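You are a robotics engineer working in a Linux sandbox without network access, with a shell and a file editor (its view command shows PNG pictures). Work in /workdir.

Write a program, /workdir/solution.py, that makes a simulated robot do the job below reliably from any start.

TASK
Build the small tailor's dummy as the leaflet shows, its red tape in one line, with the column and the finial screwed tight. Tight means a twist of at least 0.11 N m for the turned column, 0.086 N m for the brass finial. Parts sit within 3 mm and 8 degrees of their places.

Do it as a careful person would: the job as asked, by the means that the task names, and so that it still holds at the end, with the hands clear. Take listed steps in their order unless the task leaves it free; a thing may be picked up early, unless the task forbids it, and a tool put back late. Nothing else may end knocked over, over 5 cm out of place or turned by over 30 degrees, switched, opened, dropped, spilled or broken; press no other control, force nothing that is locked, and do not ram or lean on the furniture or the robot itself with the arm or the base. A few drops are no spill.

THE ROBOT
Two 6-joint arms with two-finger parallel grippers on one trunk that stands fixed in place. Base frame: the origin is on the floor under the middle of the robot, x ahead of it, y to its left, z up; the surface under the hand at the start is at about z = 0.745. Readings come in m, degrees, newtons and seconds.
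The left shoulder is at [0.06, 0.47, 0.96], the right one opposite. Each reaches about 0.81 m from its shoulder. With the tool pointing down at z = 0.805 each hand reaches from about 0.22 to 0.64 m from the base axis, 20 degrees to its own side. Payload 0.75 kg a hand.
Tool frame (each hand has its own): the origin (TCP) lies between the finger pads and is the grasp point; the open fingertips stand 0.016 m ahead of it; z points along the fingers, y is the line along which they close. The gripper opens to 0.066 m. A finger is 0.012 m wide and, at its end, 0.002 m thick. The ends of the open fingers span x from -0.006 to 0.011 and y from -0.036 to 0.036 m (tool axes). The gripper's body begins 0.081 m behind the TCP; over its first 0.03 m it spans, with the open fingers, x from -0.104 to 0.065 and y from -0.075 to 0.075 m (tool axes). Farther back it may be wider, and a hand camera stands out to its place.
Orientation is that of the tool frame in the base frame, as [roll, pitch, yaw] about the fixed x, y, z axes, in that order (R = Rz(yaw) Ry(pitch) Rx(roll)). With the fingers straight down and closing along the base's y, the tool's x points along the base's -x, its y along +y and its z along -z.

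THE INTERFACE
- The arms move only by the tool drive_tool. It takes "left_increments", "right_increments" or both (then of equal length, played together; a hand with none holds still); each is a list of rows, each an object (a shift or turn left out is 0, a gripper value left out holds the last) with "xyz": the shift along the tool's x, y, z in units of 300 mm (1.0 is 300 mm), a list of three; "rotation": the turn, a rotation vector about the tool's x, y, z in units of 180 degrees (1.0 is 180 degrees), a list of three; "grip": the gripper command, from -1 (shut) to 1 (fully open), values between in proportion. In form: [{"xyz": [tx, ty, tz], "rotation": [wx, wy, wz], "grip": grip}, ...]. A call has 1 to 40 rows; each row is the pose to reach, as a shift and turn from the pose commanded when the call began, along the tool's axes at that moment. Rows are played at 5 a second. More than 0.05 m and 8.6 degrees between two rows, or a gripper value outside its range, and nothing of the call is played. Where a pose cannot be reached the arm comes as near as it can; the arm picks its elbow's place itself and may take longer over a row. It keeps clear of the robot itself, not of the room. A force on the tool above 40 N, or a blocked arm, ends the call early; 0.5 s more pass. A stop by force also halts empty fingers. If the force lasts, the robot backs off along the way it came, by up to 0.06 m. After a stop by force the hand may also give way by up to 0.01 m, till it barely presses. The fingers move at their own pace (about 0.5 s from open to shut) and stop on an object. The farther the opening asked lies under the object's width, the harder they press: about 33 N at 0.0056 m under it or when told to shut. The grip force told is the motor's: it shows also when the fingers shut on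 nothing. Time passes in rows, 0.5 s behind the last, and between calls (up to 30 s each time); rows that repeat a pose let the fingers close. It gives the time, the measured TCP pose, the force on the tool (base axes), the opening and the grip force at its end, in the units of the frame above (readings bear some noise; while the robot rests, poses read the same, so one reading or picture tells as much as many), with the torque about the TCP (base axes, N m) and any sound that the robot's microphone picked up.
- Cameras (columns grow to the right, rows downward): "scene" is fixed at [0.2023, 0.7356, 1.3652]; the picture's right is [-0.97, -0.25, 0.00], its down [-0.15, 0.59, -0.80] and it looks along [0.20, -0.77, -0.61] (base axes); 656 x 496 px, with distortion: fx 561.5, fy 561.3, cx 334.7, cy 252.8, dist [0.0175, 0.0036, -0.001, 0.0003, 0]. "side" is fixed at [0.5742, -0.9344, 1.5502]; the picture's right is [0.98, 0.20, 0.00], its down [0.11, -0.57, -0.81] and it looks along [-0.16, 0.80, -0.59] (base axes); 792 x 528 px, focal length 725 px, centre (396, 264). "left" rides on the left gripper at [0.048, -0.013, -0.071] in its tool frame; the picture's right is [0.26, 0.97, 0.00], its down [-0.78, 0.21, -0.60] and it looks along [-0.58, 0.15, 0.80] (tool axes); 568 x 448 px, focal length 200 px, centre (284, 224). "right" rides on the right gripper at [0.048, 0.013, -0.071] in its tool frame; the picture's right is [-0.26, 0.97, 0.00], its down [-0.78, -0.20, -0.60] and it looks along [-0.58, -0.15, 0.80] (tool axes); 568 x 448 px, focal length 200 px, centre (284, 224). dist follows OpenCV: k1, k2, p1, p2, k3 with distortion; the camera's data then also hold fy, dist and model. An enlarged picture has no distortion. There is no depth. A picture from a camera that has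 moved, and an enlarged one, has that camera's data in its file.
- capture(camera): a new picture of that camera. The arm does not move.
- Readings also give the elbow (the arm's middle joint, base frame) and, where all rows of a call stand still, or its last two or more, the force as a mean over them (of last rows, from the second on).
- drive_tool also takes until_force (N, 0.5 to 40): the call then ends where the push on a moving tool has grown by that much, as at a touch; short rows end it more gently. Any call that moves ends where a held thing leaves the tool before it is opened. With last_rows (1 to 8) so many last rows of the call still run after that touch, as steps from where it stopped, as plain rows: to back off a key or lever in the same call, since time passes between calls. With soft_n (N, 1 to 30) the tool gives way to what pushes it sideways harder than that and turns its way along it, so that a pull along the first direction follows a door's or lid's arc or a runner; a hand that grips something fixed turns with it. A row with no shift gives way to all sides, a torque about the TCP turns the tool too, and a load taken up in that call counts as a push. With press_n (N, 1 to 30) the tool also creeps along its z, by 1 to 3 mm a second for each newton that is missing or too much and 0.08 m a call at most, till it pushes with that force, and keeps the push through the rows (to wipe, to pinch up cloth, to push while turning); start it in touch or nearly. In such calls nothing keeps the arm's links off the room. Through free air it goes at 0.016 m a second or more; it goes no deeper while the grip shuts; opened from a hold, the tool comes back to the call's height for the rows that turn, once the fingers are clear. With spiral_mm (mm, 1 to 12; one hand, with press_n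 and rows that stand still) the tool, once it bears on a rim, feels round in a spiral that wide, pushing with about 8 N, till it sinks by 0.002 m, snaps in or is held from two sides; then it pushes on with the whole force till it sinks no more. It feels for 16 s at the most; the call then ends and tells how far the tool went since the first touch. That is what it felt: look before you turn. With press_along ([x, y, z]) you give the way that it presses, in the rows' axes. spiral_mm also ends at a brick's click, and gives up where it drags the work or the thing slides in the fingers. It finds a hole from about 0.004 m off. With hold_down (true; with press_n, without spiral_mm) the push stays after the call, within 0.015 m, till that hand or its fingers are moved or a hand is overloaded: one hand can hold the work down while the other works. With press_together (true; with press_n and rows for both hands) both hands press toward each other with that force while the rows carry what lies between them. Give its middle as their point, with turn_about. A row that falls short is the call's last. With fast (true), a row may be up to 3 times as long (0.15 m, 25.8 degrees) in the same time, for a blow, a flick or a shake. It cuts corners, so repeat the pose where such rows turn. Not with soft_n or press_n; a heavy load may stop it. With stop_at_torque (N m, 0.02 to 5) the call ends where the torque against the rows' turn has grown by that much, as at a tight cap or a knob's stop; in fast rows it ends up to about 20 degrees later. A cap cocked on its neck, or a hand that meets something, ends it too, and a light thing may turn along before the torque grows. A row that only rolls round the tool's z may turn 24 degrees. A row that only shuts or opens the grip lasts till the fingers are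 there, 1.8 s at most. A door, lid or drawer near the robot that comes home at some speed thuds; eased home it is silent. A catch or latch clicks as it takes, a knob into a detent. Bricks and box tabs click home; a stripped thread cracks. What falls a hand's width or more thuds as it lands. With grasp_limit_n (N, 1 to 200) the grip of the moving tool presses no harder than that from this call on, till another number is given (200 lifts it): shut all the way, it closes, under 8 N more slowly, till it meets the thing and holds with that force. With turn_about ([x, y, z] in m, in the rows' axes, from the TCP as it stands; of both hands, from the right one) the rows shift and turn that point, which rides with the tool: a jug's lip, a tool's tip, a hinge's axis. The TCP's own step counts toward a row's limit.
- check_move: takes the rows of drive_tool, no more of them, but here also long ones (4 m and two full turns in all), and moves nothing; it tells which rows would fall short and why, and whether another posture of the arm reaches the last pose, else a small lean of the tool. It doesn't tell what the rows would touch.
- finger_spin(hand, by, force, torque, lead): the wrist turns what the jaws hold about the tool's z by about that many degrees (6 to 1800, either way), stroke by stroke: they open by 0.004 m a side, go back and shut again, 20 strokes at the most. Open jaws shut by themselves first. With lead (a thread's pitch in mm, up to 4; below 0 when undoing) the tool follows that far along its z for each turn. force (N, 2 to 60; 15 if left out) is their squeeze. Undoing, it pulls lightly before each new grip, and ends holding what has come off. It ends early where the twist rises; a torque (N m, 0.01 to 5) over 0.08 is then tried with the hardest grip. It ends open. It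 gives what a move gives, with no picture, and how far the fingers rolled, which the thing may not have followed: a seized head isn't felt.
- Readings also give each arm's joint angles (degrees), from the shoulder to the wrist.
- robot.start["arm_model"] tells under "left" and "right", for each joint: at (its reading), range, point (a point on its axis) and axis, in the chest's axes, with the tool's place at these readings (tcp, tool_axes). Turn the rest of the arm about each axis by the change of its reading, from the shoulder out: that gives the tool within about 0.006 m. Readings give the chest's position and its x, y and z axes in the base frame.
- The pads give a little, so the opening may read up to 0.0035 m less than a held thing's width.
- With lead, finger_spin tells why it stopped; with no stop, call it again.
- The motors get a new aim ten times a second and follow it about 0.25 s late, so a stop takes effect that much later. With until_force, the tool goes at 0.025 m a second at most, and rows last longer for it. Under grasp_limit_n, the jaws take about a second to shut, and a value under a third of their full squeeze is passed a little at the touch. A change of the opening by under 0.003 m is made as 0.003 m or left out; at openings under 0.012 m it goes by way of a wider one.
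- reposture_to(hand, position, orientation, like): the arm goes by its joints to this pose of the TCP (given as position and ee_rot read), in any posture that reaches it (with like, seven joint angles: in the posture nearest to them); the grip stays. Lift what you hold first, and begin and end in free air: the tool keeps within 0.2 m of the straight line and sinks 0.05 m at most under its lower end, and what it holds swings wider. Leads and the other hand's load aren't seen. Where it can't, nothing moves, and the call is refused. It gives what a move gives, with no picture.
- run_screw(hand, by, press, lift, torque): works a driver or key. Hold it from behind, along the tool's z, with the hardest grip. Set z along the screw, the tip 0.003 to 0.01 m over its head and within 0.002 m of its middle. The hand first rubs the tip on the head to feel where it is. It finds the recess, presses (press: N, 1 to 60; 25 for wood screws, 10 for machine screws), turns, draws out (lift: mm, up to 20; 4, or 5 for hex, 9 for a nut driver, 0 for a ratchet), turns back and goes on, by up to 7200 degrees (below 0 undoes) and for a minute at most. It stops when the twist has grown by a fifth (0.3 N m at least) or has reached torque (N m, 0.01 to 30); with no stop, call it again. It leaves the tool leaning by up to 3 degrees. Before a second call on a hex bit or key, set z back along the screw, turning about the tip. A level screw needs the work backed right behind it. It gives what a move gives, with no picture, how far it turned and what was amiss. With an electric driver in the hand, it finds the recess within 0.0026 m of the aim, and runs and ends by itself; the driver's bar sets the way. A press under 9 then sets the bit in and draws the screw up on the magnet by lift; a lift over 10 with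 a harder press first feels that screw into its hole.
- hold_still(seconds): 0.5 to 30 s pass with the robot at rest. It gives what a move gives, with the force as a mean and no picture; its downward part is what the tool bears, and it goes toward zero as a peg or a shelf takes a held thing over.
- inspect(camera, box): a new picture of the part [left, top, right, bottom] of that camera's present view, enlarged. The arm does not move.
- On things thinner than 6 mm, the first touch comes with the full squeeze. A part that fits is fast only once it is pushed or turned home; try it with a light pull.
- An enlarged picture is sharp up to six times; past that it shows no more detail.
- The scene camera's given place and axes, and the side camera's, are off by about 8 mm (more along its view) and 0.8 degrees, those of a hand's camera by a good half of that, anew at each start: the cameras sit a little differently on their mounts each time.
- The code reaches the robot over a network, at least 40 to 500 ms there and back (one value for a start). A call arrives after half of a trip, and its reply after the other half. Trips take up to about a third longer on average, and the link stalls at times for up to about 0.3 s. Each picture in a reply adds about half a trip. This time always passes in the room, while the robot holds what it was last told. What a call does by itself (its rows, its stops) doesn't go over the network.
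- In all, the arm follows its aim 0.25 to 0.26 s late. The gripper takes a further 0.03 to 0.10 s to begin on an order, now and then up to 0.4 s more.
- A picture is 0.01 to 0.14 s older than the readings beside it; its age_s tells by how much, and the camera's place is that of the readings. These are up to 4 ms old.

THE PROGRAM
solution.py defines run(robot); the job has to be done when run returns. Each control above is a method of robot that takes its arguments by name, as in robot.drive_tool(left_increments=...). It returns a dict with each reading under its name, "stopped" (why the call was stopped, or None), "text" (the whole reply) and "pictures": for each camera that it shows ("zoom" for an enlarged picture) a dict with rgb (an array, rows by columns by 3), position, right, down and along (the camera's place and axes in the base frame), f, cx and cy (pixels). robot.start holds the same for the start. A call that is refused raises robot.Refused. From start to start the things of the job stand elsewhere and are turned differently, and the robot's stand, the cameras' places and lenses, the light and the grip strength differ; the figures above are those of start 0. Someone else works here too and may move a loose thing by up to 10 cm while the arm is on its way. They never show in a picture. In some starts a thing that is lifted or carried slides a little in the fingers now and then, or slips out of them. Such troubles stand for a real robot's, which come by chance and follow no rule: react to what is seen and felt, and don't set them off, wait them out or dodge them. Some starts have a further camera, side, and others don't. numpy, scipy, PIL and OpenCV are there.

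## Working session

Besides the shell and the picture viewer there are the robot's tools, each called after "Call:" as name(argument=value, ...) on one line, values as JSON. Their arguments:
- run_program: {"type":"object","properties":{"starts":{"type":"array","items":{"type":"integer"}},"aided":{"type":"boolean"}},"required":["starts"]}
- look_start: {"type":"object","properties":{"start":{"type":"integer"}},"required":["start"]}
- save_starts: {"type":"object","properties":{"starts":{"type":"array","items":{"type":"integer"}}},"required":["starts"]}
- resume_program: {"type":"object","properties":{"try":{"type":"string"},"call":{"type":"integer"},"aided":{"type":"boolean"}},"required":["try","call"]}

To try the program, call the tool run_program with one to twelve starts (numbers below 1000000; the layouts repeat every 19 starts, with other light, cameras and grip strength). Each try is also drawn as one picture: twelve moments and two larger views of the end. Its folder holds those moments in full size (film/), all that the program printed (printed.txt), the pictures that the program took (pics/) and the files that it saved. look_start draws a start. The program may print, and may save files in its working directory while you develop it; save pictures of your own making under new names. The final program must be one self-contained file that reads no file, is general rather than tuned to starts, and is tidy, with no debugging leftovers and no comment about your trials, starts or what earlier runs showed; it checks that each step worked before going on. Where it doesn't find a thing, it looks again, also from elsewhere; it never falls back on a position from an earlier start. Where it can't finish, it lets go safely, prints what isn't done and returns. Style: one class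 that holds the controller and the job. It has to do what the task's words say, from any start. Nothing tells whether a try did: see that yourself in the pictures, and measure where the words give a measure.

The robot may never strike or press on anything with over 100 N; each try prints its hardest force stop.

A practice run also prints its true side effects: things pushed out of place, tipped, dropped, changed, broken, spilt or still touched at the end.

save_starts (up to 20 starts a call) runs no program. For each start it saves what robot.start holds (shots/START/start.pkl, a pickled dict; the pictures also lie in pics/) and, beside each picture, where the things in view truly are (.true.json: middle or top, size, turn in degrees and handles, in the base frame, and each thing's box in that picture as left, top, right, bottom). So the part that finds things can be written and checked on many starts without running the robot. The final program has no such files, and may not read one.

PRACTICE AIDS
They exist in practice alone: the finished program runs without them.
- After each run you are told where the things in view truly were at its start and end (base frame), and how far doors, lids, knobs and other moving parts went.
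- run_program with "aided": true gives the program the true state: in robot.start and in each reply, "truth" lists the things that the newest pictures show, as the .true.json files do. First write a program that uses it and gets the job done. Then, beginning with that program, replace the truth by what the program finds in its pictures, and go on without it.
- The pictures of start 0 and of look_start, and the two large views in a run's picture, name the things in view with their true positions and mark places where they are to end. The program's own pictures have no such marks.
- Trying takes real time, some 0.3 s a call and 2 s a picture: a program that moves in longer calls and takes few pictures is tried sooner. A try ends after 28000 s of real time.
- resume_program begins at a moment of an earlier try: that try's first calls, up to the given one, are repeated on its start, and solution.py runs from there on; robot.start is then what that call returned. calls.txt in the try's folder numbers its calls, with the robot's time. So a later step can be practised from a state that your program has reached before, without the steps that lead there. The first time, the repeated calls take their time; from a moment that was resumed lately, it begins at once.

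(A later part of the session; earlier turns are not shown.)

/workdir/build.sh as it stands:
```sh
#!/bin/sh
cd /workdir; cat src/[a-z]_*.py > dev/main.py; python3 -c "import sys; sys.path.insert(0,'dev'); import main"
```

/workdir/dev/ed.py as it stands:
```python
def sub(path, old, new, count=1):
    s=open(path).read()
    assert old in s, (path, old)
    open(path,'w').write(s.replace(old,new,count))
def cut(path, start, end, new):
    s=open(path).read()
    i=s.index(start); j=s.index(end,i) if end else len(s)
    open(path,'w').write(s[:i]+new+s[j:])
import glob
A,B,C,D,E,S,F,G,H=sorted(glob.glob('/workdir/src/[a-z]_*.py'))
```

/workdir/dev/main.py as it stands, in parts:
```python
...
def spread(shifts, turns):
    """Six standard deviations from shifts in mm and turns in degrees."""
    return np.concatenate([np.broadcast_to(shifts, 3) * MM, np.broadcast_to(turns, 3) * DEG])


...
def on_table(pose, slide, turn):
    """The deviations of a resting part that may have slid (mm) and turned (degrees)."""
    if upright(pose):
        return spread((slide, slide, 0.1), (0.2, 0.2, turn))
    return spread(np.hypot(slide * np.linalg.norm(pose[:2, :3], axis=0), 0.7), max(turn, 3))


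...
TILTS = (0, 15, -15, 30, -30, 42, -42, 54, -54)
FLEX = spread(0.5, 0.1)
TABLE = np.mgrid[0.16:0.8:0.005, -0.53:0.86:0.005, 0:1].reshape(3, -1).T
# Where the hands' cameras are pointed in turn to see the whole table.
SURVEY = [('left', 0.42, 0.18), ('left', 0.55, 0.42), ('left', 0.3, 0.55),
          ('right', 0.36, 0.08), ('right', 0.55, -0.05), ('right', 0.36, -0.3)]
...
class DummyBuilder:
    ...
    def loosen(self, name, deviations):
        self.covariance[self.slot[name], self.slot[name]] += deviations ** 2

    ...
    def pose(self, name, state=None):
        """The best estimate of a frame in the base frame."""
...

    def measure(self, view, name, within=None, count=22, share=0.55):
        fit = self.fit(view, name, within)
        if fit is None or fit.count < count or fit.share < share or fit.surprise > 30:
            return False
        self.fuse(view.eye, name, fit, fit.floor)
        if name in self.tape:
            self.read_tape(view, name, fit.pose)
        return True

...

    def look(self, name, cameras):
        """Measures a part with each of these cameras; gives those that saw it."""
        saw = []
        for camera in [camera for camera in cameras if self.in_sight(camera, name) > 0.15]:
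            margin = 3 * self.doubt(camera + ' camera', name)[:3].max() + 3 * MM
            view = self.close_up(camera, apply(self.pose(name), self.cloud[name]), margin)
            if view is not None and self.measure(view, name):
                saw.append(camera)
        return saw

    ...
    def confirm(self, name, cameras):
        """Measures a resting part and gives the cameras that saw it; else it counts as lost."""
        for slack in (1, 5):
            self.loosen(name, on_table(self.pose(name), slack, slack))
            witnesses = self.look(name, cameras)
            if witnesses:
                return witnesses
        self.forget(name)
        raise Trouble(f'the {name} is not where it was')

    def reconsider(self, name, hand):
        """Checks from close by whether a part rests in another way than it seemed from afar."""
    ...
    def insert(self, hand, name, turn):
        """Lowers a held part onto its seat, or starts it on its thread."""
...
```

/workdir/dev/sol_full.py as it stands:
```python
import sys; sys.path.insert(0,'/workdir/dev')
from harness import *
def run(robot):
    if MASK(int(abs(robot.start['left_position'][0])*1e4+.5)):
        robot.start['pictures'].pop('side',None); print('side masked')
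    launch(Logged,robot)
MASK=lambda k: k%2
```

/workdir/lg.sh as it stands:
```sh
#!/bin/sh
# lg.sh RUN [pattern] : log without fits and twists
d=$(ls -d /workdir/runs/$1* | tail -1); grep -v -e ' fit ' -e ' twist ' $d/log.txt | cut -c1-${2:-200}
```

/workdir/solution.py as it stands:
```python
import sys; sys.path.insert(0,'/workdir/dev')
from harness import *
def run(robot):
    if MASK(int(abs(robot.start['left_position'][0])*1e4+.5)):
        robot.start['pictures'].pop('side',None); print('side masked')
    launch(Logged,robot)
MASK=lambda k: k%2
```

```bash
cd /workdir/dev; cat > /tmp/e.py <<'E'
import sys; sys.path.insert(0,'/workdir/dev')
from ed import *
sub(C,'''    def measure(self, view, name, within=None, count=22, share=0.55):''','''    def measure(self, view, name, within=None, count=22, share=SHARE):''')
sub(C,'''    def look(self, name, cameras):''','''    def look(self, name, cameras, share=SHARE):''')
sub(C,'''            if view is not None and self.measure(view, name):''','''            if view is not None and self.measure(view, name, share=share):''')
sub(C,'''FLEX = spread(0.5, 0.1)
''','''FLEX = spread(0.5, 0.1)
# How much of a part's outline has to be found for it to count as seen.
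SHARE = 0.55
''')
sub(G,'''        """Measures a resting part and gives the cameras that saw it; else it counts as lost."""
        for slack in (1, 5):
            self.loosen(name, on_table(self.pose(name), slack, slack))
            witnesses = self.look(name, cameras)
''','''        """Measures a resting part and gives the cameras that saw it; else it counts as lost.

        Less outline will do where glare or shade has already made the part seem gone.
        """
        overlooked = math.dist(self.last_seen.get(name, (0, 0)), self.pose(name)[:2, 3]) < 0.01
        share = SHARE - 0.12 * min(self.setbacks, 2) * overlooked
        for slack in (1, 5):
            self.loosen(name, on_table(self.pose(name), slack, slack))
            witnesses = self.look(name, cameras, share)
''')
E
python3 /tmp/e.py; cd ..; ./build.sh; awk 'length>100' dev/main.py; grep -n "def look" dev/*.py | grep -v "^dev/main"; cp dev/sol_full.py solution.py
```

```text
dev/dry.py:5:    def look(s,name,cameras,**k): return list(cameras)*2
dev/fake.py:40:    def look(s,name,cameras,**k): return list(cameras)
dev/fake.py:41:    def look_at_fingers(s,h): return True
```

Call:
run_program(starts=[128,123,118,107,134,135,136,137,138,139,140,141], aided=true)

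```text
start 128: the program ran to its end; ended at 1675 s after 1094 calls; force stops 0; side effects: none; picture: runs/042_start128/film.png
truly, at the start (base frame, m): dummy foot middle [0.476, -0.073, 0.76], turned 65.0 degrees; brass collar middle [0.548, 0.392, 0.75], turned -133.0 degrees; hip block middle [0.452, -0.307, 0.772], turned -92.0 degrees; waist block middle [0.546, 0.264, 0.77], turned 2.0 degrees; chest block middle [0.29, -0.243, 0.768], turned -4.0 degrees; shoulder block middle [0.377, 0.235, 0.771], turned -52.0 degrees; neck block middle [0.589, 0.115, 0.764], turned -51.0 degrees; neck disc middle [0.393, 0.07, 0.75], turned 158.0 degrees; turned column middle [0.285, 0.03, 0.761], turned -90.0 degrees; brass finial middle [0.517, 0.185, 0.759], turned 33.0 degrees
truly, at the end (base frame, m): dummy foot middle [0.34, 0.12, 0.76], turned 82.0 degrees; brass collar middle [0.34, 0.12, 0.827], turned -175.0 degrees; hip block middle [0.341, 0.12, 0.86], turned -117.0 degrees; waist block middle [0.34, 0.12, 0.902], turned -117.0 degrees; chest block middle [0.337, 0.122, 0.941], turned -117.0 degrees; shoulder block middle [0.337, 0.122, 0.981], turned -117.0 degrees; neck block middle [0.339, 0.121, 1.016], turned -119.0 degrees; neck disc middle [0.339, 0.121, 1.024], turned 8.0 degrees; turned column middle [0.34, 0.12, 0.808], turned 52.0 degrees; brass finial middle [0.339, 0.121, 1.044], turned -22.0 degrees; new rubber middle [0.394, -0.84, 0.765], turned -90.0 degrees; wooden rest middle [0.394, -0.84, 0.753], turned -90.0 degrees
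side masked
[82 t96] survey neck(0.4,1.5,0,-1.4,0)* leaflet (-2,1,-1) cpu 19
[556 t836] forget chest(3.2,1.6,0.5,0.8,0) confirm
[556 t836] recover Trouble('the chest is not where it was') confirm:1721 < take_hold:1749 < pick:1761 < add:2083
Trouble with 5 parts fitted: the chest is not where it was.
The dummy is built.
[1094 t1674] end cpu 104 hip -117 wai -117 che -117 sho -117 nec -119

start 123: the program ran to its end; ended at 1506 s after 1281 calls; force stops 0; side effects: none; picture: runs/042_start123/film.png
truly, at the start (base frame, m): dummy foot middle [0.386, 0.219, 0.76], turned -81.0 degrees; brass collar middle [0.292, 0.401, 0.75], turned 96.0 degrees; hip block middle [0.387, -0.113, 0.772], turned 115.0 degrees; waist block middle [0.542, 0.546, 0.77], turned -22.0 degrees; chest block middle [0.491, 0.041, 0.768], turned -120.0 degrees; shoulder block middle [0.398, 0.375, 0.771], turned -37.0 degrees; neck block middle [0.532, 0.153, 0.764], turned 89.0 degrees; neck disc middle [0.491, 0.375, 0.75], turned 43.0 degrees; turned column middle [0.229, 0.208, 0.761], turned -137.0 degrees; brass finial middle [0.491, 0.307, 0.759], turned 83.0 degrees; leaflet middle [0.692, 0.239, 0.878], turned -92.0 degrees
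truly, at the end (base frame, m): dummy foot middle [0.385, 0.22, 0.76], turned -82.0 degrees; brass collar middle [0.385, 0.22, 0.827], turned 110.0 degrees; hip block middle [0.386, 0.22, 0.86], turned -118.0 degrees; waist block middle [0.386, 0.22, 0.902], turned -118.0 degrees; chest block middle [0.383, 0.222, 0.941], turned -118.0 degrees; shoulder block middle [0.384, 0.221, 0.981], turned -118.0 degrees; neck block middle [0.386, 0.22, 1.016], turned -120.0 degrees; neck disc middle [0.387, 0.22, 1.024], turned 88.0 degrees; turned column middle [0.385, 0.22, 0.808], turned -87.0 degrees; brass finial middle [0.386, 0.22, 1.044], turned 67.0 degrees; new rubber middle [0.344, -0.74, 0.765], turned -90.0 degrees; wooden rest middle [0.344, -0.74, 0.753], turned -90.0 degrees; clamp bar middle [0.44, -0.74, 0.751], turned -87.0 degrees
side masked
[135 t95] survey column? shoulder(-2.5,0.9,0.5,-0.2,0)* neck(-2.2,0.8,-0,10.5,0)* leaflet (-6,-2,1) cpu 41
[628 t737] recover Trouble('the left arm was stopped: stopped in row 4 (left hand): the held thing left the tool; the commanded pose is now the measured one') move_joints:1194 < travel:1320 < go:1323 < insert:1950 < add:2084
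Trouble with 2 parts fitted: the left arm was stopped: stopped in row 4 (left hand): the held thing left the tool; the commanded pose is now the measured one.
[628 t737] forget collar(-5.5,-0.6,93.1,0,2.1) put_back
The dummy is built.
[1281 t1504] end cpu 111 hip -118 wai -118 che -118 sho -118 nec -120

start 118: the program ran to its end; ended at 1442 s after 1167 calls; force stops 0; side effects: none; picture: runs/042_start118/film.png
truly, at the start (base frame, m): dummy foot middle [0.56, 0.078, 0.76], turned -143.0 degrees; brass collar middle [0.314, 0.168, 0.75], turned 79.0 degrees; hip block middle [0.575, -0.285, 0.772], turned -174.0 degrees; waist block middle [0.446, 0.512, 0.77], turned -21.0 degrees; chest block middle [0.411, -0.221, 0.768], turned -109.0 degrees; shoulder block middle [0.62, 0.362, 0.771], turned 104.0 degrees; neck block middle [0.294, -0.032, 0.764], turned 93.0 degrees; neck disc middle [0.485, 0.317, 0.75], turned -144.0 degrees; turned column middle [0.527, -0.097, 0.761], turned -112.0 degrees; brass finial middle [0.436, 0.066, 0.759], turned 92.0 degrees
truly, at the end (base frame, m): dummy foot middle [0.401, 0.174, 0.76], turned -142.0 degrees; brass collar middle [0.401, 0.174, 0.827], turned 50.0 degrees; hip block middle [0.401, 0.174, 0.86], turned -120.0 degrees; waist block middle [0.401, 0.175, 0.902], turned -120.0 degrees; chest block middle [0.398, 0.177, 0.941], turned -120.0 degrees; shoulder block middle [0.398, 0.177, 0.981], turned -120.0 degrees; neck block middle [0.4, 0.176, 1.016], turned -121.0 degrees; neck disc middle [0.4, 0.176, 1.024], turned 152.0 degrees; turned column middle [0.401, 0.174, 0.808], turned 96.0 degrees; brass finial middle [0.4, 0.176, 1.044], turned 109.0 degrees; new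 rubber middle [0.444, -0.84, 0.765], turned -90.0 degrees; wooden rest middle [0.444, -0.84, 0.753], turned -90.0 degrees
side masked
[76 t66] survey foot(-0.4,5.3,-0.1,0,0.1) column(0.4,4.6,-0.2,0.6,-0) collar(-1.4,4.9,0,0,0.1) hip(2,4.6,0.5,-0.1,0) waist(-2.8,5.8,-0,0.6,0) shoulder(-1.5,6.3,0.5,-0,0) neck(-0.2,3.5,-0,-2.8,0)* disc(-2.1,6,-0.3,0,0) finial(-0.3,4.7,0.5,0,0) leaflet (-4,4,-0) cpu 18
[201 t217] recover Trouble('the right arm was stopped: stopped in row 4 (right hand): the held thing left the tool; the commanded pose is now the measured one') move_joints:1194 < move:1210 < put:1774 < relay:1789
Trouble with 1 parts fitted: the right arm was stopped: stopped in row 4 (right hand): the held thing left the tool; the commanded pose is now the measured one.
[201 t217] forget hip(2.8,4.8,11.4,0.9,1) put_back
[867 t1061] recover Trouble('the left arm was stopped: stopped in row 8 (left hand): the held thing left the tool; the commanded pose is now the measured one') move_joints:1194 < travel:1320 < go:1323 < insert:1950 < add:2084
Trouble with 9 parts fitted: the left arm was stopped: stopped in row 8 (left hand): the held thing left the tool; the commanded pose is now the measured one.
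[867 t1061] forget finial(0.5,6,204.6,0,0.8) put_back
The dummy is built.
[1167 t1441] end cpu 110 hip -120 wai -120 che -120 sho -120 nec -121

start 107: the program ran to its end; ended at 1422 s after 1094 calls; force stops 0; side effects: none; picture: runs/042_start107/film.png
truly, at the start (base frame, m): dummy foot middle [0.319, 0.247, 0.76], turned -106.0 degrees; brass collar middle [0.495, 0.303, 0.75], turned 95.0 degrees; hip block middle [0.456, -0.157, 0.772], turned -112.0 degrees; waist block middle [0.378, 0.522, 0.77], turned -73.0 degrees; chest block middle [0.331, -0.056, 0.768], turned 51.0 degrees; shoulder block middle [0.522, 0.443, 0.771], turned 24.0 degrees; neck block middle [0.353, 0.046, 0.764], turned -107.0 degrees; neck disc middle [0.473, 0.165, 0.75], turned -118.0 degrees; turned column middle [0.473, 0.071, 0.761], turned 117.0 degrees; brass finial middle [0.585, 0.213, 0.759], turned 63.0 degrees
truly, at the end (base frame, m): dummy foot middle [0.314, 0.24, 0.76], turned -107.0 degrees; brass collar middle [0.314, 0.24, 0.827], turned 71.0 degrees; hip block middle [0.315, 0.239, 0.86], turned -113.0 degrees; waist block middle [0.314, 0.239, 0.902], turned -113.0 degrees; chest block middle [0.311, 0.241, 0.941], turned -113.0 degrees; shoulder block middle [0.311, 0.24, 0.981], turned -113.0 degrees; neck block middle [0.313, 0.239, 1.016], turned -114.0 degrees; neck disc middle [0.312, 0.24, 1.024], turned -24.0 degrees; turned column middle [0.314, 0.24, 0.808], turned -62.0 degrees; brass finial middle [0.313, 0.239, 1.044], turned 91.0 degrees; new rubber middle [0.394, -0.74, 0.765], turned -90.0 degrees; wooden rest middle [0.394, -0.74, 0.753], turned -90.0 degrees; clamp bar middle [0.49, -0.74, 0.751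], turned -87.0 degrees
[87 t90] survey waist(-0.3,4.1,-0,0.1,0) shoulder(0.7,4.5,0.5,0.1,0) disc(0.7,4.3,-0.3,0,0) finial(0.9,4.7,0.5,0,0) leaflet (2,7,-1) cpu 21
[632 t808] recover Trouble('the left arm was stopped: stopped in row 6 (left hand): the held thing left the tool; the commanded pose is now the measured one') move_joints:1194 < move:1210 < pick:1763 < add:2083
Trouble with 6 parts fitted: the left arm was stopped: stopped in row 6 (left hand): the held thing left the tool; the commanded pose is now the measured one.
[632 t808] forget shoulder(0.4,3.6,31.4,1.1,0.1) put_back
[660 t849] recover Trouble('the left arm was stopped: stopped in row 8 (left hand): the held thing left the tool; the commanded pose is now the measured one') move_joints:1194 < travel:1320 < go:1323 < insert:1950 < add:2084
Trouble with 6 parts fitted: the left arm was stopped: stopped in row 8 (left hand): the held thing left the tool; the commanded pose is now the measured one.
[660 t849] forget shoulder(1.4,4.4,31.2,1.2,0.4) put_back
The dummy is built.
[1094 t1413] end cpu 89 hip -113 wai -113 che -113 sho -113 nec -114

start 134: the program ran to its end; ended at 1303 s after 1178 calls; force stops 0; side effects: none; picture: runs/042_start134/film.png
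truly, at the start (base frame, m): dummy foot middle [0.43, 0.02, 0.76], turned 121.0 degrees; brass collar middle [0.452, 0.192, 0.75], turned 172.0 degrees; hip block middle [0.584, 0.027, 0.772], turned 89.0 degrees; waist block middle [0.54, 0.286, 0.77], turned -161.0 degrees; chest block middle [0.325, -0.157, 0.768], turned 159.0 degrees; shoulder block middle [0.661, 0.39, 0.771], turned -141.0 degrees; neck block middle [0.521, 0.172, 0.764], turned -78.0 degrees; neck disc middle [0.613, 0.157, 0.75], turned 43.0 degrees; turned column middle [0.499, -0.212, 0.761], turned 148.0 degrees; brass finial middle [0.394, 0.24, 0.759], turned 114.0 degrees; bearing strap middle [0.43, 0.99, 0.75], turned -90.0 degrees; sealed ink pot middle [0.52, 1.0, 0.766], turned -90.0 degrees; bearing strap middle [0.43, 1.045, 0.75], turned -90.0 degrees
truly, at the end (base frame, m): dummy foot middle [0.34, 0.121, 0.76], turned 136.0 degrees; brass collar middle [0.34, 0.121, 0.827], turned 154.0 degrees; hip block middle [0.341, 0.121, 0.86], turned -115.0 degrees; waist block middle [0.341, 0.121, 0.902], turned -115.0 degrees; chest block middle [0.337, 0.123, 0.941], turned -115.0 degrees; shoulder block middle [0.338, 0.123, 0.981], turned -115.0 degrees; neck block middle [0.34, 0.122, 1.016], turned -116.0 degrees; neck disc middle [0.339, 0.122, 1.024], turned 6.0 degrees; turned column middle [0.34, 0.121, 0.808], turned 131.0 degrees; brass finial middle [0.34, 0.122, 1.044], turned -3.0 degrees; new rubber middle [0.444, -0.84, 0.765], turned -90.0 degrees; wooden rest middle [0.444, -0.84, 0.753], turned -90.0 degrees
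[96 t78] survey leaflet  cpu 21
[513 t552] recover Trouble('the left arm was stopped: stopped in row 5 (left hand): the held thing left the tool; the commanded pose is now the measured one') move_joints:1194 < travel:1320 < go:1323 < insert:1950 < add:2084
Trouble with 4 parts fitted: the left arm was stopped: stopped in row 5 (left hand): the held thing left the tool; the commanded pose is now the measured one.
[513 t552] forget waist(-5,-3.4,122.9,0.9,0.4) put_back
[607 t652] recover Trouble('the right arm was stopped: stopped in row 6 (right hand): the held thing left the tool; the commanded pose is now the measured one') move_joints:1194 < travel:1320 < go:1323 < insert:1950 < add:2084
Trouble with 5 parts fitted: the right arm was stopped: stopped in row 6 (right hand): the held thing left the tool; the commanded pose is now the measured one.
[607 t652] forget chest(-7.7,5.4,159.1,-1.2,1.2) put_back
[861 t939] forget finial(-50.4,29.3,0.5,0,0) confirm
[861 t939] recover Trouble('the finial is not where it was') confirm:1721 < take_hold:1749 < pick:1761 < add:2083
Trouble with 9 parts fitted: the finial is not where it was.
The dummy is built.
[1178 t1299] end cpu 114 hip -115 wai -115 che -115 sho -115 nec -116

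start 135: the program ran to its end; ended at 1414 s after 1161 calls; force stops 0; side effects: none; picture: runs/042_start135/film.png
truly, at the start (base frame, m): dummy foot middle [0.443, 0.101, 0.76], turned -55.0 degrees; brass collar middle [0.352, 0.286, 0.75], turned 114.0 degrees; hip block middle [0.457, -0.239, 0.772], turned 105.0 degrees; waist block middle [0.364, 0.426, 0.77], turned 113.0 degrees; chest block middle [0.345, -0.117, 0.768], turned -150.0 degrees; shoulder block middle [0.558, 0.395, 0.771], turned -73.0 degrees; neck block middle [0.538, -0.114, 0.764], turned 116.0 degrees; neck disc middle [0.444, 0.25, 0.75], turned 58.0 degrees; turned column middle [0.462, -0.067, 0.761], turned -113.0 degrees; brass finial middle [0.471, 0.335, 0.759], turned 8.0 degrees
truly, at the end (base frame, m): dummy foot middle [0.379, 0.162, 0.76], turned -60.0 degrees; brass collar middle [0.379, 0.162, 0.827], turned 113.0 degrees; hip block middle [0.379, 0.161, 0.86], turned -119.0 degrees; waist block middle [0.379, 0.162, 0.902], turned -119.0 degrees; chest block middle [0.376, 0.164, 0.941], turned -119.0 degrees; shoulder block middle [0.376, 0.163, 0.981], turned -120.0 degrees; neck block middle [0.378, 0.162, 1.016], turned -121.0 degrees; neck disc middle [0.377, 0.163, 1.024], turned 144.0 degrees; turned column middle [0.379, 0.162, 0.808], turned 60.0 degrees; brass finial middle [0.378, 0.162, 1.044], turned -145.0 degrees
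side masked
[89 t68] survey chest(-0.2,2,0.5,-0.1,0)* neck(-0.6,2.7,0,-44.5,0)* leaflet (-6,3,1) cpu 20
[520 t621] recover Trouble('the right arm was stopped: stopped in row 6 (right hand): the held thing left the tool; the commanded pose is now the measured one') move_joints:1194 < move:1210 < pick:1763 < add:2083
Trouble with 3 parts fitted: the right arm was stopped: stopped in row 6 (right hand): the held thing left the tool; the commanded pose is now the measured one.
[520 t621] forget hip(0.2,0.2,29.1,-0.2,0.3) put_back
[725 t892] forget shoulder(71,-23.7,0.5,0.3,0) confirm
[725 t892] recover Trouble('the shoulder is not where it was') confirm:1721 < take_hold:1749 < pick:1761 < add:2083
Trouble with 6 parts fitted: the shoulder is not where it was.
[774 t944] recover Trouble('the left arm was stopped: stopped in row 3 (left hand): the held thing left the tool; the commanded pose is now the measured one') creep:1218 < press:1932 < insert:1966 < add:2084
Trouble with 6 parts fitted: the left arm was stopped: stopped in row 3 (left hand): the held thing left the tool; the commanded pose is now the measured one.
[774 t944] forget shoulder(-3.3,-1.8,8.5,0,0.6) put_back
The dummy is built.
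[1161 t1412] end cpu 94 hip -119 wai -119 che -119 sho -120 nec -121

start 136: the program ran to its end; ended at 1263 s after 1140 calls; force stops 0; side effects: none; picture: runs/042_start136/film.png
truly, at the start (base frame, m): dummy foot middle [0.306, 0.234, 0.76], turned 102.0 degrees; brass collar middle [0.51, 0.273, 0.75], turned -149.0 degrees; hip block middle [0.556, 0.145, 0.772], turned 2.0 degrees; waist block middle [0.501, 0.402, 0.77], turned 151.0 degrees; chest block middle [0.344, -0.105, 0.768], turned -87.0 degrees; shoulder block middle [0.516, 0.553, 0.771], turned -69.0 degrees; neck block middle [0.541, -0.017, 0.764], turned 177.0 degrees; neck disc middle [0.366, 0.108, 0.75], turned 4.0 degrees; turned column middle [0.473, 0.043, 0.761], turned 18.0 degrees; brass finial middle [0.414, 0.482, 0.759], turned 141.0 degrees; leaflet middle [0.732, 0.202, 0.878], turned -86.0 degrees
truly, at the end (base frame, m): dummy foot middle [0.305, 0.234, 0.76], turned 102.0 degrees; brass collar middle [0.306, 0.234, 0.827], turned -171.0 degrees; hip block middle [0.307, 0.234, 0.86], turned -111.0 degrees; waist block middle [0.307, 0.234, 0.902], turned -111.0 degrees; chest block middle [0.304, 0.236, 0.941], turned -111.0 degrees; shoulder block middle [0.305, 0.236, 0.981], turned -111.0 degrees; neck block middle [0.307, 0.235, 1.016], turned -113.0 degrees; neck disc middle [0.307, 0.234, 1.024], turned 12.0 degrees; turned column middle [0.305, 0.234, 0.808], turned -92.0 degrees; brass finial middle [0.307, 0.235, 1.044], turned 26.0 degrees; new rubber middle [0.394, -0.74, 0.765], turned -90.0 degrees; wooden rest middle [0.394, -0.74, 0.753], turned -90.0 degrees; clamp bar middle [0.49, -0.74, 0.751], turned -87.0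 degrees
[91 t75] survey foot(0,5.3,-0.1,0,0) column(-0.9,5.5,0.1,0.7,0.1) collar(-0,5.3,0,0,0) hip(-0.2,5.9,0.5,0.2,0) waist(-0.2,5.8,-0,0.1,0) chest(0.1,5.8,0.5,0.3,0)* shoulder(-0.1,4.8,0.5,0.5,0) neck(-0.5,5,0,-0.5,0)* disc(-0.3,5.3,-0.3,0,0) finial(0.1,4.6,0.5,0,0) leaflet (-1,5,-1) cpu 21
The dummy is built.
[1140 t1258] end cpu 83 hip -111 wai -111 che -111 sho -111 nec -113

start 137: the program ran to its end; ended at 1321 s after 1182 calls; force stops 0; side effects: none; picture: runs/042_start137/film.png
truly, at the start (base frame, m): dummy foot middle [0.56, 0.078, 0.76], turned -143.0 degrees; brass collar middle [0.314, 0.168, 0.75], turned 79.0 degrees; hip block middle [0.575, -0.285, 0.772], turned -174.0 degrees; waist block middle [0.446, 0.512, 0.77], turned -21.0 degrees; chest block middle [0.411, -0.221, 0.768], turned -109.0 degrees; shoulder block middle [0.62, 0.362, 0.771], turned 104.0 degrees; neck block middle [0.294, -0.032, 0.764], turned 93.0 degrees; neck disc middle [0.485, 0.317, 0.75], turned -144.0 degrees; turned column middle [0.527, -0.097, 0.761], turned -112.0 degrees; brass finial middle [0.436, 0.066, 0.759], turned 92.0 degrees
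truly, at the end (base frame, m): dummy foot middle [0.405, 0.178, 0.76], turned -142.0 degrees; brass collar middle [0.404, 0.178, 0.827], turned 71.0 degrees; hip block middle [0.405, 0.177, 0.86], turned -123.0 degrees; waist block middle [0.404, 0.177, 0.902], turned -123.0 degrees; chest block middle [0.401, 0.18, 0.941], turned -123.0 degrees; shoulder block middle [0.402, 0.179, 0.981], turned -123.0 degrees; neck block middle [0.403, 0.178, 1.016], turned -123.0 degrees; neck disc middle [0.402, 0.178, 1.024], turned -171.0 degrees; turned column middle [0.404, 0.178, 0.808], turned 66.0 degrees; brass finial middle [0.403, 0.178, 1.044], turned 50.0 degrees; new rubber middle [0.444, -0.84, 0.765], turned -90.0 degrees; wooden rest middle [0.444, -0.84, 0.753], turned -90.0 degrees
[86 t73] survey waist(-4.9,2.3,0,0.6,0) neck(-2.3,1,0,-8.4,0)* disc(-4.1,2.6,-0.3,0,0) leaflet (-9,4,-0) cpu 20
The dummy is built.
[1182 t1317] end cpu 88 hip -123 wai -123 che -123 sho -123 nec -123

start 138: the program ran to its end; ended at 1492 s after 1151 calls; force stops 0; side effects: none; picture: runs/042_start138/film.png
truly, at the start (base frame, m): dummy foot middle [0.351, 0.115, 0.76], turned 154.0 degrees; brass collar middle [0.508, 0.094, 0.75], turned -78.0 degrees; hip block middle [0.371, -0.263, 0.772], turned 115.0 degrees; waist block middle [0.447, 0.267, 0.77], turned 178.0 degrees; chest block middle [0.311, -0.079, 0.768], turned -13.0 degrees; shoulder block middle [0.412, 0.411, 0.771], turned -42.0 degrees; neck block middle [0.506, 0.331, 0.764], turned 135.0 degrees; neck disc middle [0.486, 0.536, 0.75], turned -16.0 degrees; turned column middle [0.335, 0.303, 0.761], turned -144.0 degrees; brass finial middle [0.313, 0.389, 0.759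], turned -142.0 degrees; leaflet middle [0.712, 0.172, 0.878], turned -91.0 degrees
truly, at the end (base frame, m): dummy foot middle [0.348, 0.117, 0.76], turned 152.0 degrees; brass collar middle [0.348, 0.116, 0.827], turned -96.0 degrees; hip block middle [0.349, 0.116, 0.86], turned -121.0 degrees; waist block middle [0.348, 0.116, 0.902], turned -121.0 degrees; chest block middle [0.344, 0.118, 0.941], turned -121.0 degrees; shoulder block middle [0.345, 0.117, 0.981], turned -121.0 degrees; neck block middle [0.346, 0.116, 1.016], turned -122.0 degrees; neck disc middle [0.347, 0.116, 1.024], turned -82.0 degrees; turned column middle [0.348, 0.117, 0.808], turned -16.0 degrees; brass finial middle [0.346, 0.116, 1.044], turned 123.0 degrees; new rubber middle [0.344, -0.79, 0.765], turned -90.0 degrees; wooden rest middle [0.344, -0.79, 0.753], turned -90.0 degrees; clamp bar middle [0.44, -0.79, 0.751], turned -87.0 degrees
[98 t98] survey column(-4.4,3.5,-0.6,1.2,0.2) collar(-3.3,4.9,0,0,0) waist(-3.9,4.1,-0,0.5,0) shoulder(-4.9,4,0.5,0.7,0) neck(-4.4,4.2,0,0.4,0)* disc(-5.8,4,-0.3,0,0) finial(-4.6,3.3,0.5,0,0) leaflet (-6,6,-0) cpu 25
The dummy is built.
[1151 t1485] end cpu 86 hip -121 wai -121 che -121 sho -121 nec -122

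start 139: the program ran to its end; ended at 1620 s after 1205 calls; force stops 0; side effects: none; picture: runs/042_start139/film.png
truly, at the start (base frame, m): dummy foot middle [0.44, 0.057, 0.76], turned -117.0 degrees; brass collar middle [0.473, 0.33, 0.75], turned 122.0 degrees; hip block middle [0.498, -0.106, 0.772], turned 72.0 degrees; waist block middle [0.375, 0.399, 0.77], turned -130.0 degrees; chest block middle [0.387, -0.164, 0.768], turned 95.0 degrees; shoulder block middle [0.482, 0.221, 0.771], turned 153.0 degrees; neck block middle [0.324, -0.31, 0.764], turned 88.0 degrees; neck disc middle [0.312, 0.264, 0.75], turned -50.0 degrees; turned column middle [0.298, -0.09, 0.761], turned -110.0 degrees; brass finial middle [0.274, 0.169, 0.759], turned -54.0 degrees; leaflet middle [0.692, 0.07, 0.878], turned -82.0 degrees
truly, at the end (base frame, m): dummy foot middle [0.361, 0.149, 0.76], turned -118.0 degrees; brass collar middle [0.361, 0.149, 0.827], turned 107.0 degrees; hip block middle [0.362, 0.149, 0.86], turned -121.0 degrees; waist block middle [0.362, 0.149, 0.902], turned -121.0 degrees; chest block middle [0.359, 0.15, 0.941], turned -121.0 degrees; shoulder block middle [0.359, 0.15, 0.981], turned -121.0 degrees; neck block middle [0.361, 0.149, 1.016], turned -123.0 degrees; neck disc middle [0.361, 0.149, 1.024], turned -165.0 degrees; turned column middle [0.361, 0.149, 0.808], turned 56.0 degrees; brass finial middle [0.361, 0.149, 1.044], turned 145.0 degrees; new rubber middle [0.344, -0.84, 0.765], turned -90.0 degrees; wooden rest middle [0.344, -0.84, 0.753], turned -90.0 degrees; clamp bar middle [0.44, -0.84, 0.751], turned -87.0 degrees
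[84 t88] survey foot(5.4,3.7,-0.1,0,0) column(6.2,3.4,-0.4,-0.1,0.3) collar(5.1,2.8,0,0,0.1) hip(6.3,3.8,0.5,-0.1,0) waist(4.6,3.2,-0,0.1,0) chest(6,3,0.5,0.5,0) shoulder(5.7,3.3,0.5,-0.1,0) neck(6.3,2.5,-0,-20.1,0)* disc(5.2,3.8,-0.3,0,0) finial(5.5,2.7,0.5,0,0) leaflet (4,13,0) cpu 24
The dummy is built.
[1205 t1616] end cpu 91 hip -121 wai -121 che -121 sho -121 nec -123

start 140: the program ran to its end; ended at 2045 s after 1513 calls; force stops 0; side effects: none; picture: runs/042_start140/film.png
truly, at the start (base frame, m): dummy foot middle [0.493, 0.039, 0.76], turned 11.0 degrees; brass collar middle [0.369, 0.24, 0.75], turned 155.0 degrees; hip block middle [0.383, -0.145, 0.772], turned -21.0 degrees; waist block middle [0.338, 0.402, 0.77], turned 16.0 degrees; chest block middle [0.533, -0.106, 0.768], turned 105.0 degrees; shoulder block middle [0.443, 0.331, 0.771], turned 89.0 degrees; neck block middle [0.307, 0.101, 0.764], turned 94.0 degrees; neck disc middle [0.436, 0.524, 0.75], turned 93.0 degrees; turned column middle [0.494, 0.224, 0.761], turned 141.0 degrees; brass finial middle [0.197, 0.505, 0.759], turned -102.0 degrees; leaflet middle [0.696, 0.171, 0.878], turned -90.0 degrees
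truly, at the end (base frame, m): dummy foot middle [0.389, 0.167, 0.76], turned -12.0 degrees; brass collar middle [0.388, 0.167, 0.827], turned -145.0 degrees; hip block middle [0.389, 0.167, 0.86], turned -120.0 degrees; waist block middle [0.389, 0.167, 0.902], turned -120.0 degrees; chest block middle [0.386, 0.169, 0.941], turned -120.0 degrees; shoulder block middle [0.386, 0.169, 0.981], turned -120.0 degrees; neck block middle [0.388, 0.168, 1.016], turned -122.0 degrees; neck disc middle [0.388, 0.168, 1.024], turned 37.0 degrees; turned column middle [0.389, 0.167, 0.808], turned 170.0 degrees; brass finial middle [0.388, 0.168, 1.044], turned -89.0 degrees; new rubber middle [0.344, -0.74, 0.765], turned -90.0 degrees; wooden rest middle [0.344, -0.74, 0.753], turned -90.0 degrees; clamp bar middle [0.44, -0.74, 0.751], turned -87.0 degrees
d one') move_joints:1194 < travel:1320 < go:1323 < put:1772
Trouble with 1 parts fitted: the left arm was stopped: stopped in row 14 (left hand): the held thing left the tool; the commanded pose is now the measured one.
[274 t334] forget finial(59.7,-67.1,48.7,-66.2,20.2) put_back
[339 t419] recover Trouble('the left arm was stopped: stopped in row 31 (left hand): the held thing left the tool; the commanded pose is now the measured one') move_joints:1194 < travel:1320 < go:1323 < put:1772
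Trouble with 1 parts fitted: the left arm was stopped: stopped in row 31 (left hand): the held thing left the tool; the commanded pose is now the measured one.
[339 t419] forget finial(-18.4,61.4,55.3,68.4,-100.1) put_back
[367 t453] recover Trouble('the left arm was stopped: stopped in row 4 (left hand): the held thing left the tool; the commanded pose is now the measured one') move_joints:1194 < move:1210 < put:1774 < relay:1789
Trouble with 1 parts fitted: the left arm was stopped: stopped in row 4 (left hand): the held thing left the tool; the commanded pose is now the measured one.
[367 t453] forget finial(-11.1,-2.7,15.8,-156.7,-29.2) put_back
[688 t878] recover Trouble('the left arm was stopped: stopped in row 6 (left hand): the held thing left the tool; the commanded pose is now the measured one') move_joints:1194 < move:1210 < pick:1763 < add:2083
Trouble with 2 parts fitted: the left arm was stopped: stopped in row 6 (left hand): the held thing left the tool; the commanded pose is now the measured one.
[688 t878] forget collar(0.9,-2,33.1,0,0.3) put_back
[762 t961] forget hip(1,-0.8,0.5,0.4,0) confirm
[762 t961] recover Trouble('the hip is not where it was') confirm:1721 < take_hold:1749 < pick:1761 < add:2083
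Trouble with 3 parts fitted: the hip is not where it was.
[806 t1052] recover Trouble('the right arm was stopped: stopped in row 7 (right hand): the held thing left the tool; the commanded pose is now the measured one') move_joints:1194 < travel:1320 < go:1323 < insert:1950 < add:2084
Trouble with 3 parts fitted: the right arm was stopped: stopped in row 7 (right hand): the held thing left the tool; the commanded pose is now the measured one.
[806 t1052] forget hip(7.8,5.4,139.8,-9.5,6.2) put_back
[1073 t1440] recover Trouble('no clear way for the left arm') travel:1319 < go:1323 < take_hold:1748 < pick:1761
Trouble with 7 parts fitted: no clear way for the left arm.
The dummy is built.
[1513 t2040] end cpu 182 hip -120 wai -120 che -120 sho -120 nec -122

start 141: the program ran to its end; ended at 1537 s after 1155 calls; force stops 0; side effects: none; picture: runs/042_start141/film.png
truly, at the start (base frame, m): dummy foot middle [0.263, 0.228, 0.76], turned -91.0 degrees; brass collar middle [0.258, 0.376, 0.75], turned -76.0 degrees; hip block middle [0.435, -0.03, 0.772], turned -85.0 degrees; waist block middle [0.535, 0.39, 0.77], turned -83.0 degrees; chest block middle [0.24, 0.059, 0.768], turned 19.0 degrees; shoulder block middle [0.414, 0.454, 0.771], turned -20.0 degrees; neck block middle [0.456, 0.253, 0.764], turned 88.0 degrees; neck disc middle [0.217, 0.481, 0.75], turned 134.0 degrees; turned column middle [0.524, 0.152, 0.761], turned -125.0 degrees; brass finial middle [0.442, 0.377, 0.759], turned -29.0 degrees; leaflet middle [0.704, 0.132, 0.878], turned -84.0 degrees
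truly, at the end (base frame, m): dummy foot middle [0.263, 0.228, 0.76], turned -91.0 degrees; brass collar middle [0.263, 0.228, 0.827], turned -161.0 degrees; hip block middle [0.263, 0.228, 0.86], turned -108.0 degrees; waist block middle [0.263, 0.228, 0.902], turned -108.0 degrees; chest block middle [0.26, 0.23, 0.941], turned -108.0 degrees; shoulder block middle [0.261, 0.229, 0.981], turned -108.0 degrees; neck block middle [0.262, 0.229, 1.016], turned -108.0 degrees; neck disc middle [0.262, 0.228, 1.024], turned 93.0 degrees; turned column middle [0.263, 0.228, 0.808], turned -74.0 degrees; brass finial middle [0.262, 0.229, 1.044], turned 11.0 degrees; new rubber middle [0.344, -0.74, 0.765], turned -90.0 degrees; wooden rest middle [0.344, -0.74, 0.753], turned -90.0 degrees; clamp bar middle [0.44, -0.74, 0.751], turned -87.0 degrees
[13 t11] FALSE FIND scene foot(-11.3,25.1,-0.1,0,0)
[84 t91] survey neck(-3.4,2.5,0,-1.9,0.1)* leaflet (-3,-2,-0) cpu 18
[146 t182] recover Trouble('the left arm was stopped: stopped in row 17 (left hand): the held thing left the tool; the commanded pose is now the measured one') move_joints:1194 < travel:1320 < go:1323 < insert:1950 < add:2084
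Trouble with 1 parts fitted: the left arm was stopped: stopped in row 17 (left hand): the held thing left the tool; the commanded pose is now the measured one.
[146 t182] forget column(-82,63.4,75.3,-99.8,-92.4) put_back
[445 t584] forget hip(66.1,-9.1,0.5,0.1,0) confirm
[445 t584] recover Trouble('the hip is not where it was') confirm:1721 < take_hold:1752 < pick:1761 < add:2083
Trouble with 3 parts fitted: the hip is not where it was.
[775 t1026] recover Trouble('the left arm was stopped: stopped in row 4 (left hand): the held thing left the tool; the commanded pose is now the measured one') move_joints:1194 < travel:1320 < go:1323 < insert:1950 < add:2084
Trouble with 8 parts fitted: the left arm was stopped: stopped in row 4 (left hand): the held thing left the tool; the commanded pose is now the measured one.
[775 t1026] forget disc(3.8,-21.1,307.7,-6,-178.4) put_back
The dummy is built.
[1155 t1530] end cpu 92 hip -108 wai -108 che -108 sho -108 nec -108
```

```bash
cd /workdir; ./lg.sh 042_start140 230 | grep -v "misfit\|found scene\|watch" | head -90
```

```text
[36 t10] found side hip(2.8,-6.8,0.5,0.4,0) 
[94 t98] survey foot(1.6,-0.5,-0,0,0) column(1.4,-1.2,-0.1,0.4,0.2) collar(1.1,-1.1,-0,0,0) hip(1.8,-0.7,0.5,0.3,0) waist(0.8,-1.9,-0,0.3,0) chest(1.8,-0.3,0.5,0.1,0) shoulder(0.9,-0.7,0.5,0,0) neck(2.1,-0.4,-0,0.6,0)* disc(1,-1.7
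[94 t98] survey neck(2.1,-0.4,-0,0.6,0)* leaflet (1,-11,1) cpu 24
[95 t98] take left 0 collar(1.1,-1.1,-0,0,0) collar [0.369, 0.24, 0.75] yaw 155.0 tilt 0
[110 t120] held gap 39.5 collar(0.8,-1,-0,0,0.1) collar [0.369, 0.24, 0.75] yaw 155.0 tilt 0
[117 t122] check_hold collar(1.6,-1.3,-0.3,0,0.1) -> collar(0.9,-0.9,-0.6,0,1.1) moved (0.1,-0.2,-0.1,0.4,0.9,0) gap 39.5
[117 t122] put collar [0.35 0.3  0.74]
[122 t127] check_hold collar(1.6,-1.6,-0.6,0,-0.8) -> collar(1.3,-1.2,0.5,0,-0.8) moved (-0.2,0.1,0.5,-0.1,-0.1,-0) gap 39.5
[124 t132] creep left 1 (0.5,-0.5,7.6) -> (0.9,0.4,1.6) [0.3, 0.1, 6.6]
[129 t136] put done collar(0.3,-0.9,-0,0,0) collar [0.35, 0.301, 0.75] yaw 170.0 tilt 0
[130 t136] take left -15 foot(0.9,-0.8,-0,0,0) foot [0.493, 0.039, 0.76] yaw 11.0 tilt 0
[142 t152] held gap 7.2 foot(0.8,-0.8,0,0,0.1) foot [0.493, 0.039, 0.76] yaw 11.0 tilt 0
[143 t160] creep left 1 (108.9,-138,-1) -> (-0,-8.7,-0.7) [4.2, -7.1, -0.4]
[144 t162] creep left 1 (0,0,0) -> (-0.1,0.2,-0) [1.0, 0.2, -0.1]
[149 t166] slid foot(0.1,-1,-0,0,0) foot [0.391, 0.166, 0.76] yaw -10.0 tilt 0
[150 t166] take left 15 column(0.4,-1.2,-0.2,0.4,0.2) column [0.494, 0.224, 0.761] yaw 141.0 tilt 93
[163 t186] held gap 8.4 column(0.1,-0.9,-0.5,-3.4,0.7) column [0.494, 0.224, 0.761] yaw 145.0 tilt 93
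[166 t188] check_hold column(0,-0.3,0.1,-4.8,0.4) -> column(0.1,-0.5,-0.1,-4.9,0.2) moved (0.4,0.3,-0.5,-0.2,-0,0) gap 8.4
[166 t188] put column [0.51 0.26 0.74]
[171 t196] check_hold column(-0.3,0.9,0.2,0,-0.7) -> column(-0.4,-0.4,-0.5,0,0.5) moved (0.1,-0.1,-0.1,0.4,-0,0) gap 8.4
[173 t201] creep left 1 (-1.5,1.3,5.4) -> (0.2,0.1,1.7) [-2.2, 1.4, 2.5]
[178 t205] put done column(0,-0.2,0,0,0) column [0.51, 0.26, 0.785] yaw -180.0 tilt 0
[179 t205] take right -15 chest(0.8,-0.2,0.5,0.2,0) chest [0.533, -0.106, 0.768] yaw 105.0 tilt 0
[193 t230] held gap 23.2 chest(0.2,-0.1,-0.5,0.2,0) chest [0.534, -0.106, 0.769] yaw 105.0 tilt 0
[197 t232] check_hold chest(0.4,0.9,-0.5,0.1,-0.3) -> chest(0.9,-0.2,-0.5,0.3,-0.2) moved (-0.9,-0.2,0.5,-0.1,0.3,0.1) gap 23.2
[197 t232] put chest [0.27 0.   0.74]
[201 t238] check_hold chest(0.9,-2.3,-0.4,-0.1,0.3) -> chest(0.5,-1,-0.5,-0.1,0.4) moved (-0,0.1,0.1,-0.1,0.1,0.1) gap 23.2
[203 t243] creep right 1 (0.5,-0.2,6.5) -> (0.6,0.1,1.9) [0.5, -1.0, -0.2]
[208 t247] put done chest(0.7,-1.6,0.5,-0.1,0) chest [0.271, 0.005, 0.768] yaw 156.0 tilt 0
[219 t267] take left 30 finial(-0.7,-2.3,0.5,0,0) finial [0.197, 0.505, 0.759] yaw -102.0 tilt 0
[233 t290] held gap 23.2 finial(-0.6,-2.5,-0.5,0,0.1) finial [0.197, 0.505, 0.76] yaw -103.0 tilt 0
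[246 t292] check_hold finial(-0.7,-2,-0.1,0,0.2) -> finial(-0.1,-2,0.1,0,0.4) moved (0,-0,-0,-0,0,-0) gap 23.2
[246 t292] put finial [0.37 0.56 0.74]
[248 t298] STOPPED stopped in row 7 (left hand): the held thing left the tool; the commanded pose is now the measured one
[248 t300] recover Trouble('the left arm was stopped: stopped in row 7 (left hand): the held thing left the tool; the commanded pose is now the measured one') move_joints:1194 < travel:1320 < go:1323 < put:1772
[248 t300] forget finial(19,12.5,37.7,0,4.8) put_back
[256 t308] take left 42 finial(-0.9,-0.8,0.5,0,176.8) finial [0.216, 0.529, 0.759] yaw -122.0 tilt 0
[268 t326] held gap 23.2 finial(-0.8,-1.9,-3,0,179.2) finial [0.216, 0.529, 0.76] yaw -122.0 tilt 0
[272 t328] check_hold finial(-0.5,-1.5,-2.4,0,178.9) -> finial(-0.4,-1.9,-2.6,0,179.2) moved (-0.3,0.5,-0.2,0.2,-0.1,0) gap 23.2
[272 t328] put finial [0.42 0.59 0.76]
[274 t331] STOPPED stopped in row 14 (left hand): the held thing left the tool; the commanded pose is now the measured one
[274 t334] recover Trouble('the left arm was stopped: stopped in row 14 (left hand): the held thing left the tool; the commanded pose is now the measured one') move_joints:1194 < travel:1320 < go:1323 < put:1772
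[274 t334] forget finial(59.7,-67.1,48.7,-66.2,20.2) put_back
[287 t343] found side finial(0.9,-3.8,0.4,92.2,-1.7) lying
[287 t343] take left 30 finial(0.9,-3.8,0.4,92.2,-1.7) finial [0.245, 0.643, 0.757] yaw 170.0 tilt 90
[297 t367] held gap 28.5 finial(-0.9,-2.4,-0.2,89.2,0.2) finial [0.245, 0.642, 0.757] yaw 170.0 tilt 90
[302 t369] check_hold finial(-0.4,-1.8,-0.1,90,0.4) -> finial(-1,-3.4,-1,90.2,-1.5) moved (-0.3,-0.8,1.5,-1.9,0.1,-0) gap 28.5
[302 t369] put finial [0.38 0.59 0.76]
[307 t374] check_hold finial(-1.4,-2.8,0.4,89.2,-1.2) -> finial(-1.2,-2.6,-0.3,89.1,-1.1) moved (-0,0.2,0,0.1,0,0) gap 28.5
[309 t379] creep left 1 (0,-0.2,6.7) -> (2.2,1.2,1.3) [0.2, -1.6, 5.0]
[314 t383] put done finial(-1.4,-2.1,-0.2,89.8,-0.6) finial [0.374, 0.583, 0.757] yaw 136.0 tilt 90
[315 t383] take left -42 finial(-1.4,-2.1,-0.2,89.8,-0.6) finial [0.374, 0.583, 0.757] yaw 136.0 tilt 90
[330 t406] held gap 23.2 finial(-0.5,-2,-0.4,90.1,1.2) finial [0.373, 0.583, 0.757] yaw 136.0 tilt 90
[337 t408] check_hold finial(-0.8,-2.1,-0.6,89.9,1.2) -> finial(-1.9,-2.6,-0.5,89,0.5) moved (-0.2,0.5,0.9,-0.7,-0.8,0.3) gap 23.2
[337 t408] put finial [0.39 0.58 0.75]
[339 t412] STOPPED stopped in row 31 (left hand): the held thing left the tool; the commanded pose is now the measured one
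[339 t419] recover Trouble('the left arm was stopped: stopped in row 31 (left hand): the held thing left the tool; the commanded pose is now the measured one') move_joints:1194 < travel:1320 < go:1323 < put:1772
[339 t419] forget finial(-18.4,61.4,55.3,68.4,-100.1) put_back
[345 t425] take left 15 finial(-0.9,-1.9,-0.2,-157.5,0.2) finial [0.409, 0.521, 0.757] yaw 5.0 tilt 119
[357 t443] held gap 23.6 finial(-2,-1.1,-0.2,-157.2,0.8) finial [0.41, 0.52, 0.757] yaw 5.0 tilt 119
[361 t445] check_hold finial(-2,-1.5,0,-156.2,0.4) -> finial(-1.2,-2.1,-0.5,-156.6,-0.3) moved (1,0.6,-0.2,-0.6,-0.3,-0) gap 23.6
[361 t445] put finial [0.36 0.56 0.76]
[366 t450] check_hold finial(-1,-2,0.2,-86.7,-0.3) -> finial(-0.9,-1.9,-0.2,-86.6,-0.6) moved (-0.1,0.2,-0,-0.2,0.1,-0) gap 23.6
[367 t450] STOPPED stopped in row 4 (left hand): the held thing left the tool; the commanded pose is now the measured one
[367 t453] recover Trouble('the left arm was stopped: stopped in row 4 (left hand): the held thing left the tool; the commanded pose is now the measured one') move_joints:1194 < move:1210 < put:1774 < relay:1789
[367 t453] forget finial(-11.1,-2.7,15.8,-156.7,-29.2) put_back
[375 t461] take left 0 finial(-1.1,-2.3,-0.1,157.6,0.5) finial [0.362, 0.56, 0.757] yaw 28.0 tilt 119
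[389 t481] held gap 23.2 finial(-1.3,-2.3,-0.3,158.2,-0) finial [0.362, 0.56, 0.757] yaw 28.0 tilt 119
[393 t483] check_hold finial(-1.3,-2.5,-0.4,157.2,0.1) -> finial(-1.2,-2.3,-0.5,156.9,0.3) moved (0.3,0.2,-0.3,0.3,-0.3,-0) gap 23.2
[393 t483] put finial [0.38 0.5  0.76]
[398 t488] check_hold finial(-1.4,-2,0.7,88,-0.5) -> finial(-1.4,-2,-0.2,88.1,-0.9) moved (0,-0.1,0.1,-0.3,-0,-0) gap 23.2
[400 t493] creep left 1 (0.1,-0,7.5) -> (0.3,-0.1,1.3) [-1.3, -0.5, 5.4]
[405 t496] put done finial(-1.6,-2.2,-0.2,89.4,0.1) finial [0.372, 0.502, 0.757] yaw 96.0 tilt 90
[408 t496] take left 0 finial(-1.6,-2.1,-0.2,89.4,0.1) finial [0.372, 0.502, 0.757] yaw 96.0 tilt 90
[421 t516] held gap 28.5 finial(-0.6,-2.2,-0.2,89.7,-0.3) finial [0.371, 0.502, 0.757] yaw 96.0 tilt 90
[425 t518] check_hold finial(-0.2,-1.3,0.1,90,-0.3) -> finial(-1.1,-1.4,-0.1,90.2,-0.1) moved (0.1,0.6,1,0.2,0.3,0) gap 28.5
[425 t518] put finial [0.5  0.44 0.76]
[430 t523] check_hold finial(-1.6,-1.8,1.1,89.1,-0.5) -> finial(-0.9,-1.6,-0.1,88.2,0.6) moved (-0.2,-0.2,0.1,0.1,0.1,-0) gap 28.5
[432 t527] creep left 1 (-1,0.4,6.6) -> (1.2,-0.2,1.2) [-1.6, -0.3, 6.0]
[437 t531] put done finial(-1.8,-1,-0.1,89.6,-0.3) finial [0.493, 0.441, 0.757] yaw 86.0 tilt 90
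[438 t531] take left -54 finial(-1.8,-1,-0.1,89.6,-0.3) finial [0.493, 0.441, 0.757] yaw 86.0 tilt 90
[452 t552] held gap 23.2 finial(-1.9,-2,-0.1,90.3,0.4) finial [0.493, 0.442, 0.757] yaw 85.0 tilt 90
[456 t554] check_hold finial(-2.1,-1.4,0.3,94.5,-1.3) -> finial(-1.8,-1.2,-0.6,94.6,-0.9) moved (-0.3,0.8,-0.5,0.4,0.2,0) gap 22.8
[456 t554] put finial [0.53 0.56 0.74]
[460 t562] check_hold finial(-1.4,-1.7,0,0,0.1) -> finial(-1.5,-1.8,-0.7,0,0.6) moved (-0.1,0.1,0.3,0.2,0.6,-0) gap 22.8
[462 t567] creep left 1 (0.1,0.3,5.5) -> (0.4,0.2,1.3) [-1.9, -0.2, 4.4]
[467 t570] put done finial(-1.8,-1.7,0.5,0,0) finial [0.532, 0.562, 0.759] yaw 44.0 tilt 0
[469 t570] ADD column
[469 t570] take left 0 column(-0.5,-0.7,-0,0,0) column [0.51, 0.26, 0.785] yaw -180.0 tilt 0
[482 t593] held gap 28.1 column(-0.6,-0.7,-1,0,0) column [0.51, 0.26, 0.786] yaw -180.0 tilt 0
```

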